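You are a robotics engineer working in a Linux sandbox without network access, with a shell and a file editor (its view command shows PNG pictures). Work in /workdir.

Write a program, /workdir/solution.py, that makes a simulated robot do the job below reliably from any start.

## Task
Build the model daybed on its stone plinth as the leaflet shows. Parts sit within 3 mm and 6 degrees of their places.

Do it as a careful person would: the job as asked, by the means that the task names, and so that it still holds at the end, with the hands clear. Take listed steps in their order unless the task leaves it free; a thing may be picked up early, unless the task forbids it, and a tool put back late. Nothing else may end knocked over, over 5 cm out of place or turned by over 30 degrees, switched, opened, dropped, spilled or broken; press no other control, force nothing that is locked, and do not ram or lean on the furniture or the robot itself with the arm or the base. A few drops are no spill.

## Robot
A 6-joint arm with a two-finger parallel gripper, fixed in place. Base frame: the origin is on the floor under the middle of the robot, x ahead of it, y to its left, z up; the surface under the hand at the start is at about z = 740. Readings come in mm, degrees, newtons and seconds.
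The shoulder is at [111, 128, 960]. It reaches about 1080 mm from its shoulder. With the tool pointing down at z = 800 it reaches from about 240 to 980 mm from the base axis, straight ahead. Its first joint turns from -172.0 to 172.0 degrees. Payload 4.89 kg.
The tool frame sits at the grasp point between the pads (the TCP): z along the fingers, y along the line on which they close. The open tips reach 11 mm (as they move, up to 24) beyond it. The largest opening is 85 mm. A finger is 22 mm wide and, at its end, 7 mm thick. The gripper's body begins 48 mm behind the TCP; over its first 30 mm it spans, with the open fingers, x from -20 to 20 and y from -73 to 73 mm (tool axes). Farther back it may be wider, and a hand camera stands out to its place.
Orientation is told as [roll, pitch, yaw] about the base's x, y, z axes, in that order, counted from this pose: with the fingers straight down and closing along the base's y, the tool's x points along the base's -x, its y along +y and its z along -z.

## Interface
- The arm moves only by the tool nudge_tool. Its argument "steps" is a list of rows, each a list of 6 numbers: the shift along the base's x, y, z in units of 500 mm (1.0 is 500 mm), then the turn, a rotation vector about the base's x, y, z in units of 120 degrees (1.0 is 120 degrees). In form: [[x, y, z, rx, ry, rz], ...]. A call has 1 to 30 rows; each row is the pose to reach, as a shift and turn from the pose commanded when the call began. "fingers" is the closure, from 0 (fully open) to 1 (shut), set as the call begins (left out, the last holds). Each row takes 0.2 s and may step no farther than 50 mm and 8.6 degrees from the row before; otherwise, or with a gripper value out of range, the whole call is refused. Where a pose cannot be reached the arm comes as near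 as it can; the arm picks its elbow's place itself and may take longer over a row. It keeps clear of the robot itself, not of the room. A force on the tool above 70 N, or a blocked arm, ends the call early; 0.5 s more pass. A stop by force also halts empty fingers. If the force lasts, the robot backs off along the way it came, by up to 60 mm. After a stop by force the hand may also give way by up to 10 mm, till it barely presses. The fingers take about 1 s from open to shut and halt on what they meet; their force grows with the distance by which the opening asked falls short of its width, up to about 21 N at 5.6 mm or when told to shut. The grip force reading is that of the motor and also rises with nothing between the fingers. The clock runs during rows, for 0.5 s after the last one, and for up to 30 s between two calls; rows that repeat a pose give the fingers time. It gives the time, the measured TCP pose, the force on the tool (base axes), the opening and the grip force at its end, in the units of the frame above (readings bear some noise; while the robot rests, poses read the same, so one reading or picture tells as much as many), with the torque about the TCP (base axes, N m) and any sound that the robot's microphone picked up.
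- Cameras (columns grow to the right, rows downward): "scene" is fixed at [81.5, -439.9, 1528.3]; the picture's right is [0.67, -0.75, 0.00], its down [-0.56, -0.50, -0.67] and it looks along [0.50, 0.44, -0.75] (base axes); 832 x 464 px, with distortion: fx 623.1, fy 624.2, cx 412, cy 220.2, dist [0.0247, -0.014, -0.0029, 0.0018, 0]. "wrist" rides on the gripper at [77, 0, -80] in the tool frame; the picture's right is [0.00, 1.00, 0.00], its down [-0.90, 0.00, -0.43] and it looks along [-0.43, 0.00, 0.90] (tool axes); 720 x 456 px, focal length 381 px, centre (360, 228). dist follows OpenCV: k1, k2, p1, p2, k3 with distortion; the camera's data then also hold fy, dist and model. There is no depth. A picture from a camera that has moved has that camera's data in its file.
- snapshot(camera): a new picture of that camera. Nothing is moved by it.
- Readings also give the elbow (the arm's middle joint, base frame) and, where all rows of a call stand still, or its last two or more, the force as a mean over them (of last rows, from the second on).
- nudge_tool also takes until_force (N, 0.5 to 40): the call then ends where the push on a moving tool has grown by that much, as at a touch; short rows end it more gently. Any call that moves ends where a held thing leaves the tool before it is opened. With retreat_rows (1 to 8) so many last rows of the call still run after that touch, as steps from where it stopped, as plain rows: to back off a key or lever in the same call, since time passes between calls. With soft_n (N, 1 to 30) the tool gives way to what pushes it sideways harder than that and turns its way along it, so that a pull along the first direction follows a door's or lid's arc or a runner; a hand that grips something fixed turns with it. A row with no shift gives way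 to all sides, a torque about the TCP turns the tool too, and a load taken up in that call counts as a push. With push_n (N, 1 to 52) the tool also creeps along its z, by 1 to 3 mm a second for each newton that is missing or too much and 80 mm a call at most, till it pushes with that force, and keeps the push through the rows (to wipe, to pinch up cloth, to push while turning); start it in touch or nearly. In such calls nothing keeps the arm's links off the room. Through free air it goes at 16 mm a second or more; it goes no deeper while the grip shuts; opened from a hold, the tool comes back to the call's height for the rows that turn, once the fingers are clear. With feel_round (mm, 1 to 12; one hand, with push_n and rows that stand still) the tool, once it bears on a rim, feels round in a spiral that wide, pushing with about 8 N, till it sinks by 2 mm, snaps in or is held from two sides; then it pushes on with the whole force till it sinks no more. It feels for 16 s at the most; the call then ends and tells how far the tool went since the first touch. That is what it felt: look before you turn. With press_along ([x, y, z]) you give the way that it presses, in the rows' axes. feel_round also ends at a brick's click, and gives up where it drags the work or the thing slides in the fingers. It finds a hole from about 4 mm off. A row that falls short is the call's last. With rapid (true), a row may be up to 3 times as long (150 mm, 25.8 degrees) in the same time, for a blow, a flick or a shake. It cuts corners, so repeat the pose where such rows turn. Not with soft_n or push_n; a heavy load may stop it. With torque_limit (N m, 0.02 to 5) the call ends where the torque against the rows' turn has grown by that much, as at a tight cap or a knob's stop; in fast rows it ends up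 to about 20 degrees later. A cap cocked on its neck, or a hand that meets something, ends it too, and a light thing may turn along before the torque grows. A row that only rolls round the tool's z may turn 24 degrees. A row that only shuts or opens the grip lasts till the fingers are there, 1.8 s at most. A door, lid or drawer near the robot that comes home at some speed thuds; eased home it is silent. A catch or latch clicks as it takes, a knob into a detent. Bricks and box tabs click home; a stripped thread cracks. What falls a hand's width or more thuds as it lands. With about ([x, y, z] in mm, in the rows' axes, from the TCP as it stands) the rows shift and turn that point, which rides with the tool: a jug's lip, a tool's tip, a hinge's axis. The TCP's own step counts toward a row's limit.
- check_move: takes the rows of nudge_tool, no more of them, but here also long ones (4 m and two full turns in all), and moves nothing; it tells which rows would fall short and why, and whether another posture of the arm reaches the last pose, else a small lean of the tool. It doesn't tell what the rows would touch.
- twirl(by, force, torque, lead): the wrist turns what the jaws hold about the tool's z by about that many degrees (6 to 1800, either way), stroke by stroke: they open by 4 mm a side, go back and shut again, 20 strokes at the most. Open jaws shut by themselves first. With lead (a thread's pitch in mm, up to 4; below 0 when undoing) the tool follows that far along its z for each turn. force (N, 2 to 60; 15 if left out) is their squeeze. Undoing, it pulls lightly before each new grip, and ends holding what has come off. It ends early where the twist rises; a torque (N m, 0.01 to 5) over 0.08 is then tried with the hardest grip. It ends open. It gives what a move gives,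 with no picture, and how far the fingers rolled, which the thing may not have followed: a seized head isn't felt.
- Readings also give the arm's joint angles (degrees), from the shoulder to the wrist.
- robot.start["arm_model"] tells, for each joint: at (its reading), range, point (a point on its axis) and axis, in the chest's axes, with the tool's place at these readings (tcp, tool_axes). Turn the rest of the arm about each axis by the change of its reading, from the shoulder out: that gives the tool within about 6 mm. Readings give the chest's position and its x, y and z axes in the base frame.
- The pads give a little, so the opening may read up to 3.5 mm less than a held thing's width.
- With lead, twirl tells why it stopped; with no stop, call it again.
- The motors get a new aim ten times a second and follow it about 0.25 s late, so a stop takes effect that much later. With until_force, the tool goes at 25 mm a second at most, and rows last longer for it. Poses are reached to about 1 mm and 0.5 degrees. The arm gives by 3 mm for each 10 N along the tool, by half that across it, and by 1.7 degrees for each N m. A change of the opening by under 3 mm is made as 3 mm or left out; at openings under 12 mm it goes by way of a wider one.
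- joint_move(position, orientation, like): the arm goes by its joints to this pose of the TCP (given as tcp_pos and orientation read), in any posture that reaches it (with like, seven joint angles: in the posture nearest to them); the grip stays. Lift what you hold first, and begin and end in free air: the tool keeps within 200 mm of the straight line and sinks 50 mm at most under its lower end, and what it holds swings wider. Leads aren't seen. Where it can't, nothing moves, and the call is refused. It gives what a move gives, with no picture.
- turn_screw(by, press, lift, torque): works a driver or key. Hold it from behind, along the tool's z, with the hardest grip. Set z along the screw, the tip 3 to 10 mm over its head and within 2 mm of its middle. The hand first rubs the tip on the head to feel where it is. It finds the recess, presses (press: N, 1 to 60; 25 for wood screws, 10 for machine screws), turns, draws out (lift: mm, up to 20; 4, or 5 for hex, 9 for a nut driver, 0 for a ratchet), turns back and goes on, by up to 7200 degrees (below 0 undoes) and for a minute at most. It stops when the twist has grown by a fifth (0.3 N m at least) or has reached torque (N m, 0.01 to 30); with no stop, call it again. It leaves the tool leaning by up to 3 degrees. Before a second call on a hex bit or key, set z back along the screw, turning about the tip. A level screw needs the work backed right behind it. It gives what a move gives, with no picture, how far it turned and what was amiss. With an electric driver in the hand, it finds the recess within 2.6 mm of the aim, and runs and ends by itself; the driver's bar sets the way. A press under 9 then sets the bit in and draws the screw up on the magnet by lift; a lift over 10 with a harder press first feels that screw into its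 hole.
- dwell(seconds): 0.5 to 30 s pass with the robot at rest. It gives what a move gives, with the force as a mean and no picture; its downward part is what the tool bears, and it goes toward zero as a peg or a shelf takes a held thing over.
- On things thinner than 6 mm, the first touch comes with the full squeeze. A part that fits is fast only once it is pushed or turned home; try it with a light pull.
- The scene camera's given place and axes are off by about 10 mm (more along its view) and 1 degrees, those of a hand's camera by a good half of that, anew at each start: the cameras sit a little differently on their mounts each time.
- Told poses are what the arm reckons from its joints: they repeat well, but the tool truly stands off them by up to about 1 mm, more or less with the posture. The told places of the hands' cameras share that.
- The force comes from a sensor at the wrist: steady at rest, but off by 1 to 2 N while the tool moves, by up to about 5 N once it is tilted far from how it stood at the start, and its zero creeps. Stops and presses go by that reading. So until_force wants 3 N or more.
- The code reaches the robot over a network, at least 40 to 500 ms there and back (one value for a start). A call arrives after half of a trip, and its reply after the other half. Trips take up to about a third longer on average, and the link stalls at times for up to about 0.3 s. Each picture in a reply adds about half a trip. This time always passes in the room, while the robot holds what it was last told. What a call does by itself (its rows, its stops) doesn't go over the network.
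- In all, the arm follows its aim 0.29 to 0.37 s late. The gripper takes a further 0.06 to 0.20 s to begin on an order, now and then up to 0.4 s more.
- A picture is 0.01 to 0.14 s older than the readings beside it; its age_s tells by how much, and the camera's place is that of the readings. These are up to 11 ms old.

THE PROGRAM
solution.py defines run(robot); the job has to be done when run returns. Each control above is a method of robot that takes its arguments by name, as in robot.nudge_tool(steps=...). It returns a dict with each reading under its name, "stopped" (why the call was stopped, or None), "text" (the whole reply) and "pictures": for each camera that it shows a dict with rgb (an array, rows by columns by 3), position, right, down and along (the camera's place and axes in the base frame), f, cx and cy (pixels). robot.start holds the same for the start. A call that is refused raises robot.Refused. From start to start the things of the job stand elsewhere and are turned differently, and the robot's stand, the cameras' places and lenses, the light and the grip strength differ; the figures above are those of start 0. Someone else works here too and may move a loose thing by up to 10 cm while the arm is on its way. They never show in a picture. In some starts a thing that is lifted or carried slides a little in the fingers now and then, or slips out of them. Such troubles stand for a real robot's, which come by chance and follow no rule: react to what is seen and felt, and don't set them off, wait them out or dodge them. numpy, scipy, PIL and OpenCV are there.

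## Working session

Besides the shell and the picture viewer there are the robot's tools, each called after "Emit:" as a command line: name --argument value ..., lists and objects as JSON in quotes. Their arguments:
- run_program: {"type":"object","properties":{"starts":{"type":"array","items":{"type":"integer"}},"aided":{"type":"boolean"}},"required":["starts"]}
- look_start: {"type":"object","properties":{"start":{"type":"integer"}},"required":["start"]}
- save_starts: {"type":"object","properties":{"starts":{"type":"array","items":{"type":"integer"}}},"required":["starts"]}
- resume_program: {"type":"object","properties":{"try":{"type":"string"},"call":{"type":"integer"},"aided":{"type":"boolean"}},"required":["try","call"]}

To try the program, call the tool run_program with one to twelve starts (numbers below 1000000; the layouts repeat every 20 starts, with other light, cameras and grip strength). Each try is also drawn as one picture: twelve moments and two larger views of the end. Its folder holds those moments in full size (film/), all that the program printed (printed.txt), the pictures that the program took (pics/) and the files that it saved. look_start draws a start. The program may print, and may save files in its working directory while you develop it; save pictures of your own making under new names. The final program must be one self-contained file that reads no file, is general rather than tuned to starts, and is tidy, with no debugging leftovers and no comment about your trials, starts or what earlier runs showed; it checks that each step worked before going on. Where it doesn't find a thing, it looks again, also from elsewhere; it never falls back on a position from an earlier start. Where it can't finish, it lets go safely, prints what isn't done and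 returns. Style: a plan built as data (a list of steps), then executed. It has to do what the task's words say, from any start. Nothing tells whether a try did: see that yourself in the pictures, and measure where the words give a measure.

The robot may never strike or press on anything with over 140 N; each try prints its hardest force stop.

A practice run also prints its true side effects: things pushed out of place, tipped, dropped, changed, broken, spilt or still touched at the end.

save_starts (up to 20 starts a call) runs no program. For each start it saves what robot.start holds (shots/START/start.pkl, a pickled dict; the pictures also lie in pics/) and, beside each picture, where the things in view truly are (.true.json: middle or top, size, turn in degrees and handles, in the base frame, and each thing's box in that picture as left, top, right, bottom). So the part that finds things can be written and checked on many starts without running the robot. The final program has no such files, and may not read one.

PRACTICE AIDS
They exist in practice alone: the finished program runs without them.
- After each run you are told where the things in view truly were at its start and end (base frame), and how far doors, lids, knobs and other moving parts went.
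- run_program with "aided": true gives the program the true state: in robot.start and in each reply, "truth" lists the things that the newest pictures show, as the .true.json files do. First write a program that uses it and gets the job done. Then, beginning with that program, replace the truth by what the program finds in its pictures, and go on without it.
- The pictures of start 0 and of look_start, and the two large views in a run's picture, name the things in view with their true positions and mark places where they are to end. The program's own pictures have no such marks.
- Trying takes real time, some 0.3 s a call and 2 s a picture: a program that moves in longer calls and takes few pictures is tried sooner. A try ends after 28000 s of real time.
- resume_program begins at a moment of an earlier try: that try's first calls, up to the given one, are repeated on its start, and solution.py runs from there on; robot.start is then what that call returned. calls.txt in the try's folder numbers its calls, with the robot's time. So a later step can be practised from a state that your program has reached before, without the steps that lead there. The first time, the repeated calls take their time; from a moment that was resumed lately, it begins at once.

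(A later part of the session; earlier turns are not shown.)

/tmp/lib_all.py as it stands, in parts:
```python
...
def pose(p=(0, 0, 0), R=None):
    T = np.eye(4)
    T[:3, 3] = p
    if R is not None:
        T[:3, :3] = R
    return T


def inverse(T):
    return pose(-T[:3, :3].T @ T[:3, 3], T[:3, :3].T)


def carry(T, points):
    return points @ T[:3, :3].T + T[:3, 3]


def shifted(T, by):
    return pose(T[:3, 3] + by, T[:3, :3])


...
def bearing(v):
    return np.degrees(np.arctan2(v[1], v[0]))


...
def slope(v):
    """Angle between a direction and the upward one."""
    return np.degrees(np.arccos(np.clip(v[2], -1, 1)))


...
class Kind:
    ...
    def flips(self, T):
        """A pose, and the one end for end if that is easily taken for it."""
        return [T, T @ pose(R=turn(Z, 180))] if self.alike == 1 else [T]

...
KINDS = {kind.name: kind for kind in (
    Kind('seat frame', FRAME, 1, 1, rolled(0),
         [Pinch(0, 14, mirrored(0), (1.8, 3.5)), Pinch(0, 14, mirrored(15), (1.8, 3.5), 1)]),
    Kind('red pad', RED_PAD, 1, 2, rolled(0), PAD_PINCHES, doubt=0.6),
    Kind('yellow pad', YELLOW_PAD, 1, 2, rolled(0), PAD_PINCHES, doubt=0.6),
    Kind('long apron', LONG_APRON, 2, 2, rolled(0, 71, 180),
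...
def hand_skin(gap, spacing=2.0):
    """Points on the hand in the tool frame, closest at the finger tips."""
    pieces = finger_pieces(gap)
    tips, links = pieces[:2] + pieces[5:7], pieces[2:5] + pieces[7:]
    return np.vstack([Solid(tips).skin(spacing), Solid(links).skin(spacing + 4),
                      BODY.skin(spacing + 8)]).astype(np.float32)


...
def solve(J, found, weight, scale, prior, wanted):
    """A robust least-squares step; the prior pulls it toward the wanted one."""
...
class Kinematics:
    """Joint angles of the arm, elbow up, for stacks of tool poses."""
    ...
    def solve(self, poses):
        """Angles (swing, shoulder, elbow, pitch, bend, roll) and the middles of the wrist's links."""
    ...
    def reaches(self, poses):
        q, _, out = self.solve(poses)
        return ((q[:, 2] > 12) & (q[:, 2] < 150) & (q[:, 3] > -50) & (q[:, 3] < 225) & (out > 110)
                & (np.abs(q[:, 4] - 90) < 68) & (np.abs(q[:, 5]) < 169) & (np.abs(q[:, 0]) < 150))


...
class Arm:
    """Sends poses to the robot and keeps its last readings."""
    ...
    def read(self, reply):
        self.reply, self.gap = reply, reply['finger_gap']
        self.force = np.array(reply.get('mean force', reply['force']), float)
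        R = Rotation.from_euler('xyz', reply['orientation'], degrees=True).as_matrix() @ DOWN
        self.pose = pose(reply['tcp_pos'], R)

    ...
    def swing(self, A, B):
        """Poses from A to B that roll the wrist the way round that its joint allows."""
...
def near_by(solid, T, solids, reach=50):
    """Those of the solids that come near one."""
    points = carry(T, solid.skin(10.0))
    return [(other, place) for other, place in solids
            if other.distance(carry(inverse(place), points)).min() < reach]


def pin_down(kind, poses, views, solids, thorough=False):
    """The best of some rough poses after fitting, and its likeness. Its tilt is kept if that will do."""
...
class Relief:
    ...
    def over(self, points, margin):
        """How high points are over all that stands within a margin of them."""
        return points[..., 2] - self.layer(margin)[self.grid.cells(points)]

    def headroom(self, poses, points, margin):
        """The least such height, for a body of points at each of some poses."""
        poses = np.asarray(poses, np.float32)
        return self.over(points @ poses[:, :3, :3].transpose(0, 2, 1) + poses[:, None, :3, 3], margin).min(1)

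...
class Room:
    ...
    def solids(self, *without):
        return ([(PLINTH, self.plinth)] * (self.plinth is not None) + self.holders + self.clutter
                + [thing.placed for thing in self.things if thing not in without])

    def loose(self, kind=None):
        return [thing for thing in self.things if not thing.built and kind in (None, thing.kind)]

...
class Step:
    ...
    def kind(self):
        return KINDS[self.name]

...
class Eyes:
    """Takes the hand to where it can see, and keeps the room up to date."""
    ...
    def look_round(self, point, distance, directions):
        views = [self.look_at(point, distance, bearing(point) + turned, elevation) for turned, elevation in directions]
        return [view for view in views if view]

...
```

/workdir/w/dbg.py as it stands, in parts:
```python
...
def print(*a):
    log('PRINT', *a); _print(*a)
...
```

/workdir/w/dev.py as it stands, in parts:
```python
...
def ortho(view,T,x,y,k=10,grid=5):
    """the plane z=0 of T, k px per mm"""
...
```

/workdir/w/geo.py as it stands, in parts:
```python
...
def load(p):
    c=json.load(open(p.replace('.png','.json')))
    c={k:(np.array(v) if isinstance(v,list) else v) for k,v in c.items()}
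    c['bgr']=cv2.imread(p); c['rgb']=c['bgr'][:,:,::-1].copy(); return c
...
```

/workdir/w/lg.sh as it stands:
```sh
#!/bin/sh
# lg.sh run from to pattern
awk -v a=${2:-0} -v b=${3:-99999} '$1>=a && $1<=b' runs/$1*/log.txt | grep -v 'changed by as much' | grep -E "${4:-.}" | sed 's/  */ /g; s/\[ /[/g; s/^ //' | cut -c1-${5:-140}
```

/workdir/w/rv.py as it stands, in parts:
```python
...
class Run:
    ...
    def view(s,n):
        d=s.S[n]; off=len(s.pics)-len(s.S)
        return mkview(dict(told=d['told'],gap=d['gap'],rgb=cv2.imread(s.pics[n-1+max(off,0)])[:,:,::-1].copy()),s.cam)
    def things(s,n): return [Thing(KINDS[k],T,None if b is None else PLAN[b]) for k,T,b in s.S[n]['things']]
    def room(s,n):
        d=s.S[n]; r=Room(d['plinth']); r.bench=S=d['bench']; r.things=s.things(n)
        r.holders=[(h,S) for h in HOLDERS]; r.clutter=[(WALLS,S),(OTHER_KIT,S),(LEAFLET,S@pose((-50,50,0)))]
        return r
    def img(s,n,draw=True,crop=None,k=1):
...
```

View /workdir/w/a.png

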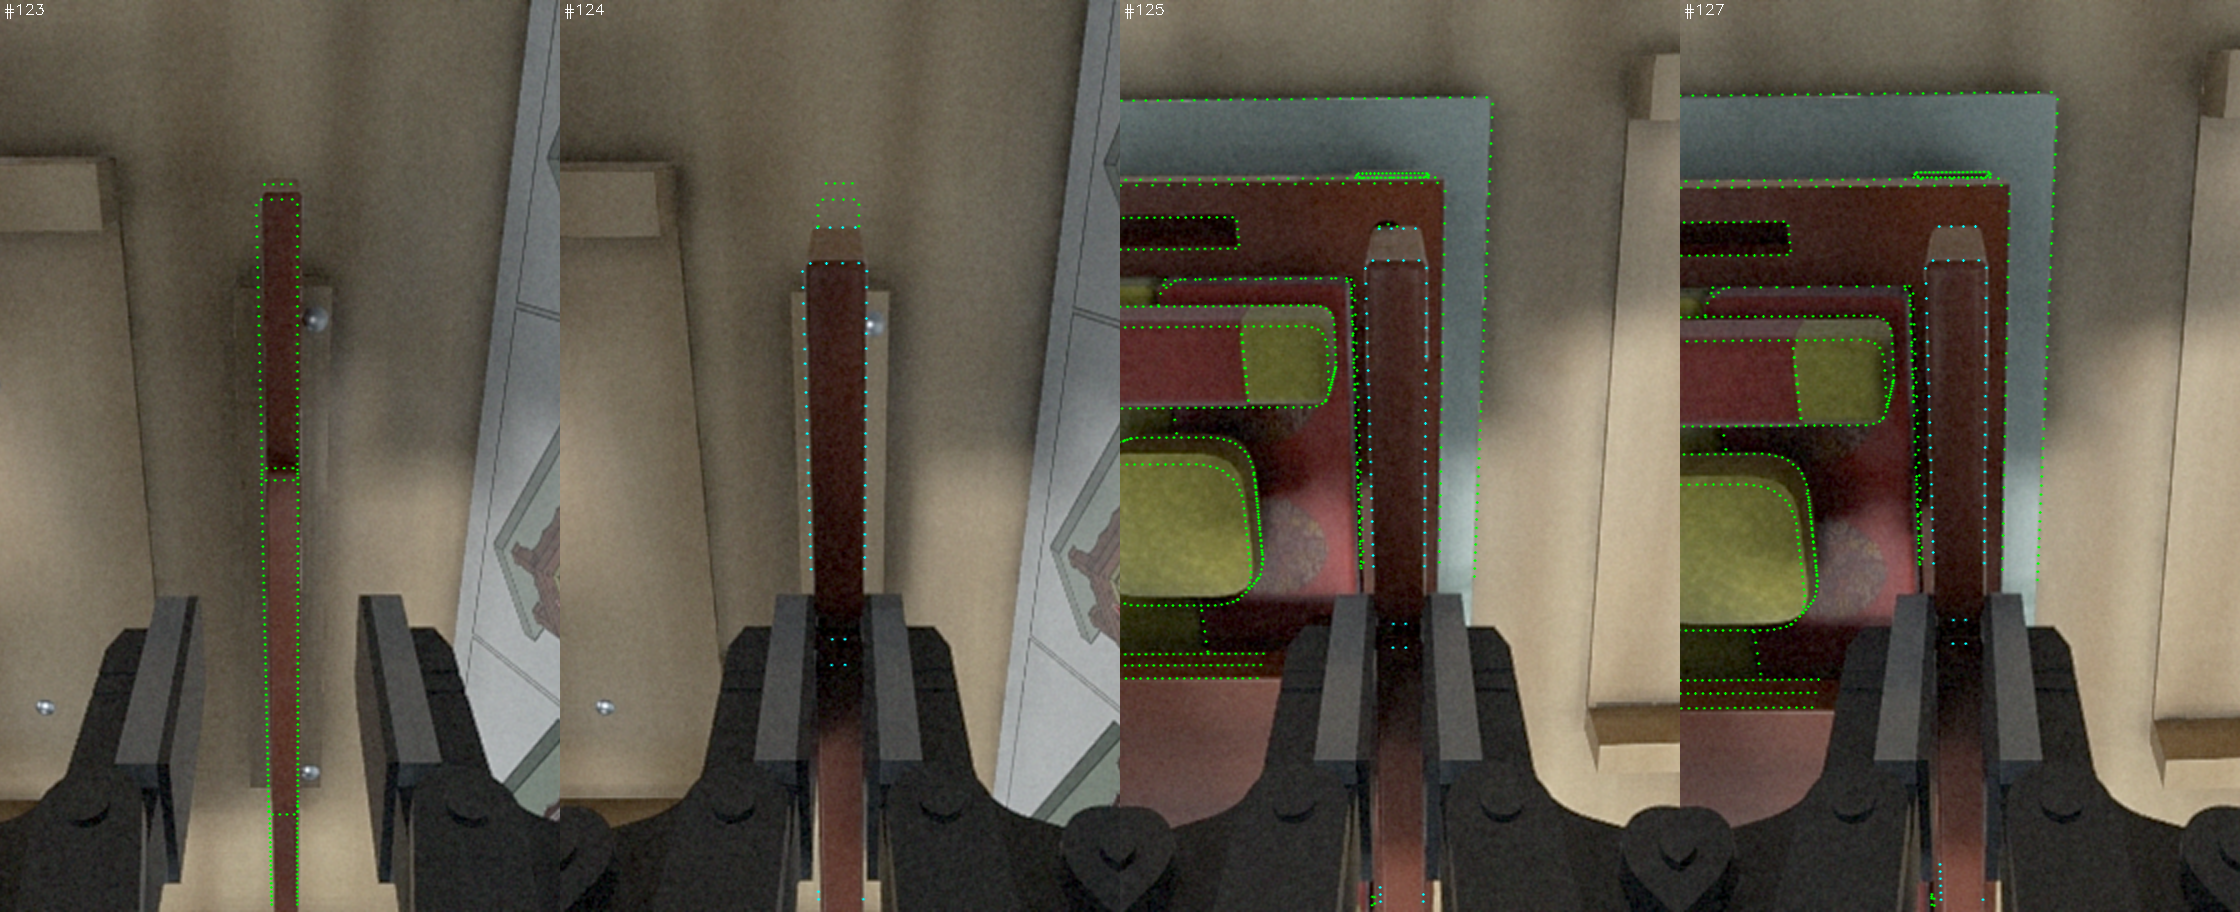

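```bash
cd /workdir && w/lg.sh 013_start14 236 300 '.' 140 | head -14; w/lg.sh 013_start0 0 3000 'PRINT|!' 140 | head -8; cat > w/t10.py <<'E'
exec(open('/workdir/w/rv.py').read().split("if __name__")[0])
for name in ('013_start14','013_start0'):
    R=Run(name); n=max(R.S); d=R.S[n]; room=R.room(n)
    chart=room.chart(); T=d['pose']
    print(name,n,T[:3,3],d['gap'],carry(inverse(room.bench),T[:3,3]))
    for gap in (0,round(d['gap']),85):
        print('  ',gap,[chart.headroom([shifted(T,h*Z)],hand_skin(gap,6.0),0).round(1) for h in (-60,-30,0,30)], chart.over(Kinematics(pickle.load(open(f'shots/{name.split("start")[1]}/start.pkl','rb'))).solve(T[None])[1],60))
for name in ('012_start0','012_start3','013_start0','013_start10','013_start14','013_start16','011_start12'):
    R=Run(name); n=next(n for n in sorted(R.S) if len(R.S[n]['things'])>15); room=R.room(n); V=[R.view(i) for i in range(n-17,n)]
    for t in room.loose(KINDS['armrest']):
        k=t.kind; sol=near_by(*t.placed,room.solids(t))
        print(name,round(bearing((inverse(room.bench)@t.pose)[:3,0])),[round(pin_down(k,[T],V,sol)[1],2) for T in k.flips(t.pose)])
E
python3 w/t10.py; grep -E "backrest|armrest" w/all.txt | head -3; python3 - <<'E'
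import json
for s in range(20):
    th=json.load(open(f'/workdir/shots/{s}/pics/000_scene.true.json'))['things']
    b=[t for t in th if 'backrest' in t['name']]
    print(s,[round(t['yaw']-b[0]['yaw'])%360 for t in th if 'armrest' in t['name']] if b else None,end='; ')
E
```

```text
238.6 #057 in short -0.45 force [-0.7 -0.1 7.4] at [-0.12 -0.01 -0.45 0.1 0.27 -0.39]
242.4 #058 model [-0.41 0.04 -0.06] 0.09 0.86
242.4 #058 inspect [0.14 -0.08 -1.04 -0.05 0.4 -0.3 ] 0.86 0.98
242.4 #058 STEP short apron (104.40 0 34) from [912. -284. 751.] cost 0.3 w18 tip[-22, 0, 15] tilt 0/0 gaps 36/30 drop 0.0
246.5 #059 confirm [0.49 0.45 -0.13] 0.02 0.86
251.9 #059 took short 0.34 error [0.23 0.38 0.24] gap 0.00 force [0.69 -0.05 0.7 ]
251.9 #059 !lost short apron [912.68 -284.56 750.87] goal [633.2 -52.47 774.25] gap 0.00
253.6 #059 PRINT Trying again: the short apron is not in the fingers
257.8 #060 PRINT Trying again: there is no clear way
257.8 #060 PRINT Trying again: there is no clear way
257.8 #060 PRINT Trying again: there is no clear way
257.8 #060 PRINT Trying again: there is no clear way
257.8 #060 PRINT Trying again: there is no clear way
257.8 #060 PRINT Trying again: there is no clear way
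760.1 #140 PRINT Trying again: the backrest stands proud
813.9 #150 PRINT Trying again: the armrest lies a little differently
857.4 #156 PRINT Trying again: the armrest lies a little differently
865.0 #157 PRINT Trying again: the armrest lies a little differently
872.5 #158 PRINT Trying again: the armrest lies a little differently
879.9 #159 PRINT Trying again: the armrest lies a little differently
887.2 #160 PRINT Trying again: the armrest lies a little differently
955.9 #174 PRINT Trying again: there is no clear way
013_start14 60 [ 911.2 -244.1  944.1] 84.7 [276.47  56.58 204.3 ]
   0 [array([119.2], dtype=float32), array([149.2], dtype=float32), array([179.2], dtype=float32), array([209.2], dtype=float32)] [[423.95 427.15 432.89]]
   85 [array([111.6], dtype=float32), array([141.6], dtype=float32), array([171.6], dtype=float32), array([201.6], dtype=float32)] [[423.95 427.15 432.89]]
   85 [array([111.6], dtype=float32), array([141.6], dtype=float32), array([171.6], dtype=float32), array([201.6], dtype=float32)] [[423.95 427.15 432.89]]
013_start0 174 [550.4 -24.9 970.4] 0.0 [ 107.65 -254.41  230.27]
   0 [array([60.4], dtype=float32), array([90.4], dtype=float32), array([120.4], dtype=float32), array([150.4], dtype=float32)] [[303.58 210.34 210.34]]
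   0 [array([60.4], dtype=float32), array([90.4], dtype=float32), array([120.4], dtype=float32), array([150.4], dtype=float32)] [[303.58 210.34 210.34]]
   85 [array([67.1], dtype=float32), array([97.1], dtype=float32), array([127.1], dtype=float32), array([157.1], dtype=float32)] [[303.58 210.34 210.34]]
012_start0 90 [np.float64(0.82), np.float64(0.72)]
012_start0 90 [np.float64(0.8), np.float64(0.59)]
012_start3 90 [np.float64(0.76), np.float64(0.53)]
012_start3 90 [np.float64(0.76), np.float64(0.64)]
013_start0 90 [np.float64(0.84), np.float64(0.73)]
013_start0 90 [np.float64(0.81), np.float64(0.61)]
013_start10 90 [np.float64(0.75), np.float64(0.6)]
013_start10 90 [np.float64(0.71), np.float64(0.49)]
013_start14 90 [np.float64(0.77), np.float64(0.64)]
013_start14 90 [np.float64(0.75), np.float64(0.53)]
013_start16 90 [np.float64(0.81), np.float64(0.65)]
013_start16 90 [np.float64(0.8), np.float64(0.56)]
011_start12 89 [np.float64(0.76), np.float64(0.54)]
011_start12 90 [np.float64(0.74), np.float64(0.58)]
   model backrest [805.0, 83.0, 764.0] [220.0, 8.0, 45.0] -90.0 0 [742.0, 787.0] 
   model armrest [555.0, -166.0, 760.0] [94.0, 8.0, 36.0] 0.0 0 [742.0, 778.0] 
   model armrest [555.0, -212.0, 760.0] [94.0, 8.0, 36.0] 0.0 0 [742.0, 778.0] 
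0 [90, 90]; 1 [90, 90]; 2 [90, 90]; 3 [90, 90]; 4 [90, 90]; 5 [90, 90]; 6 [90, 90]; 7 [90, 90]; 8 [90, 90]; 9 [90, 90]; 10 [90, 90]; 11 [90, 90]; 12 [90, 90]; 13 [90, 90]; 14 [90, 90]; 15 [90, 90]; 16 [90, 90]; 17 [90, 90]; 18 [90, 90]; 19 [90, 90]; 
```

```bash
cd /workdir && w/lg.sh 013_start0 935 960 '.' 140 | head; cat > w/t10.py <<'E'
exec(open('/workdir/w/rv.py').read().split("if __name__")[0])
for name,point in (('013_start14',np.array([912.7,-284.6,750])),('013_start0',None)):
    R=Run(name); n=max(R.S); d=R.S[n]; room=R.room(n)
    arm=Arm.__new__(Arm); arm.kin=Kinematics(pickle.load(open(f'shots/{name.split("start")[1]}/start.pkl','rb'))); arm.aim=arm.pose=d['pose']; arm.gap=d['gap']
    if point is None: point=room.plinth[:3,3]+80*Z
    E=Eyes(arm); E.room=room
    print(name,arm.kin.solve(arm.aim[None])[0],arm.kin.reaches(arm.aim[None]))
    def follow(path,o): print('  ok',len(path)); return True
    arm.follow=follow; arm.look=lambda:1
    tr=E.travel
    def travel(T,o):
        print('  goal',T[:3,3],arm.kin.solve(T[None])[0])
        try: tr(T,o)
        except Trouble as e:
            P=np.array(arm.swing(arm.aim,T)); print(e, arm.kin.solve(P)[0][~arm.kin.reaches(P)][:5])
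    E.travel=travel
    E.look_round(point,300,((-70, 76), (0, 86), (70, 76), (0, 58)))
E
python3 w/t10.py
```

```text
937.4 #172 held [-0. -0.01 1.83 0. 2.76 -0.01] 0.39 0.41 0.42
937.4 #172 model [0.02 0.02 -0.15] 0.04 0.74
937.4 #172 miss [4.58 0.32 7.66]
939.9 #173 held [-0. -0.01 -0.14 0. -0.14 -0.01] 0.38 0.39 0.39
939.9 #173 model [0.37 -0.26 0.04] 0.25 0.77
939.9 #173 miss [3.31 0.77 6.89]
945.5 #173 in short 4.12 force [2.1 3.1 -0.8] at [-1.2 -1.21 1.3 0.3 8.33 0.37]
954.1 #173 pressed -3.21 [1.4 3.6 -0.3]
955.9 #174 model [0. 0. 0.] 0.00 0.00
955.9 #174 inspect [0. 0. 0. 0. 0. 0.] 0.00 0.00
013_start14 [[-25.52  68.88   9.96  77.01  87.01  61.72]] [False]
  goal [ 888.03 -252.67  943.65] [[-26.29  62.52  22.41  81.82  88.48  25.98]]
there is no clear way []
  goal [ 848.82 -264.68  936.15] [[-28.05  48.23  52.56 105.25  89.16 -10.7 ]]
there is no clear way []
  goal [ 874.26 -296.86  943.65] [[-28.21  62.68  22.28  82.55  92.48 -45.84]]
there is no clear way [[-25.69  68.28  11.17  77.57  87.35  55.  ]]
  goal [ 842.66 -262.76  933.71] [[-28.26  46.09  57.44 109.95  88.76 -10.87]]
there is no clear way []
013_start0 [[-35.47  25.91 153.79 248.68  57.44 -11.62]] [False]
  goal [ 567.49   91.24 1017.1 ] [[ -9.34   5.64 101.66 100.3   80.9   52.19]]
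there is no clear way [[-33.68  19.83 153.72 238.63  59.23  -8.8 ]
 [-31.81  13.5  153.06 227.46  61.14  -5.84]
 [-29.89   7.38 151.72 215.53  63.16  -2.72]]
  goal [ 594.84   82.7  1016.36] [[ -3.63  19.13  83.26  81.32  94.2  -10.76]]
there is no clear way [[-32.91  20.13 153.39 239.05  60.75 -13.22]
 [-30.24  14.13 152.39 228.29  64.28 -14.61]
 [-27.49   8.34 150.7  216.61  67.98 -15.74]]
  goal [ 570.86   67.02 1017.1 ] [[ -2.21   6.05 102.53 106.59 101.29 -79.93]]
there is no clear way [[-33.06  20.76 153.63 240.49  60.95 -17.16]
 [-30.53  15.51 153.01 231.63  64.66 -22.44]
 [-27.91  10.45 151.89 222.28  68.51 -27.44]
 [-25.25   5.84 150.26 212.68  72.43 -32.16]]
  goal [ 500.91   69.64 1003.42] [[ -9.62  -8.91 120.92 118.25  88.03 -17.43]]
there is no clear way [[-33.56  18.31 154.53 237.03  60.1  -14.15]
 [-31.39  10.16 154.32 223.69  63.16 -16.3 ]
 [-28.98   2.37 153.05 209.45  66.52 -17.99]
 [-26.41  -4.16 150.78 195.29  70.03 -19.17]]
```

```bash
cd /workdir && w/lg.sh 013_start10 315 400 'PRINT|!|STEP|took|set down|park' 200 | head; grep -n -B3 -A1 'blocked' runs/013_start10/calls.txt | cut -c1-260 | head -20; ls runs/013_start10/film; python3 - <<'E'
import pickle
s=pickle.load(open('/workdir/shots/10/start.pkl','rb'))
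print({k:v for k,v in s['arm_model'].items()})
E
```

```text
324.8 #077 PRINT Trying again: the leg does not go in
335.9 #078 !stopped stopped in row 5: the arm was blocked (forearm on something outside); the commanded pose is now the measured one
335.9 #078 PRINT Trying again: the hand was stopped: stopped in row 5: the arm was blocked (forearm on something outside); the commanded pose is now the measured one
344.1 #079 set down 4.10 [-0.9 0.1 0.9]
347.3 #079 STEP leg (104.00 45.00 6) from [657. -22. 752.] cost 4.6 w18 tip[4, 0, 33] tilt 40/40 gaps 36/30 drop 0.0
355.0 #080 took short 0.09 error [-0.25 0.35 0.04] gap 17.90 force [-1.56 0.2 0.58]
00_0s.png
01_42s.png
02_106s.png
03_154s.png
04_221s.png
05_307s.png
06_384s.png
07_538s.png
08_746s.png
09_921s.png
10_1081s.png
11_1249s.png
{'at': [13.98, 3.68, 0.0, 108.92, 112.67, 90.03, 14.06], 'range': [[-170.0, 170.0], [-95.0, 112.0], [0.0, 0.0], [2.0, 164.0], [-66.0, 273.0], [-170.0, 170.0], [-175.0, 175.0]], 'point': [[60.0, 0.0, 0.0], [26.7, 133.9, 0.0], [26.7, 133.9, 0.0], [84.8, 13.4, 424.1], [436.0, 100.8, 273.4], [405.3, 224.1, 273.4], [502.4, 248.2, 173.5]], 'axis': [[0.0, 0.0, 1.0], [-0.2416, 0.9704, 0.0], [0.0, 0.0, 0.0], [-0.2416, 0.9704, 0.0], [0.2416, -0.9704, 0.0], [-0.9704, -0.2416, -0.0011], [0.0012, -0.0003, -1.0]], 'slides': [False, False, False, False, False, False, False], 'tcp': [502.6, 248.2, 31.5], 'tool_axes': [[-1.0, 0.0013, -0.0012], [0.0013, 1.0, -0.0003], [0.0012, -0.0003, -1.0]]}
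```

```bash
cd /workdir && cat > w/t8.py <<'E'
exec(open('/workdir/w/rv.py').read().split("if __name__")[0])
R=Run('013_start10'); t=[t for t in R.things(214) if t.kind.name=='armrest' and slope(t.pose[:3,2])>45][0]
s=np.sign(t.pose[2,1]); F=t.pose@pose((0,4*s,0),np.array([X,Z,-Y]).T)
ims=[ortho(R.view(n),F,(-55,55),(-5,42),8) for n in (214,215)]
R=Run('013_start16')
b=np.hstack([R.img(n,True,(280,0,440,456),2)[:760] for n in (129,130,136)])
a=np.vstack(ims); a=cv2.copyMakeBorder(a,0,760-a.shape[0],0,0,0)
cv2.imwrite('w/a.png',np.hstack([a,b]))
E
python3 w/t8.py
```

```text
(no output)
```

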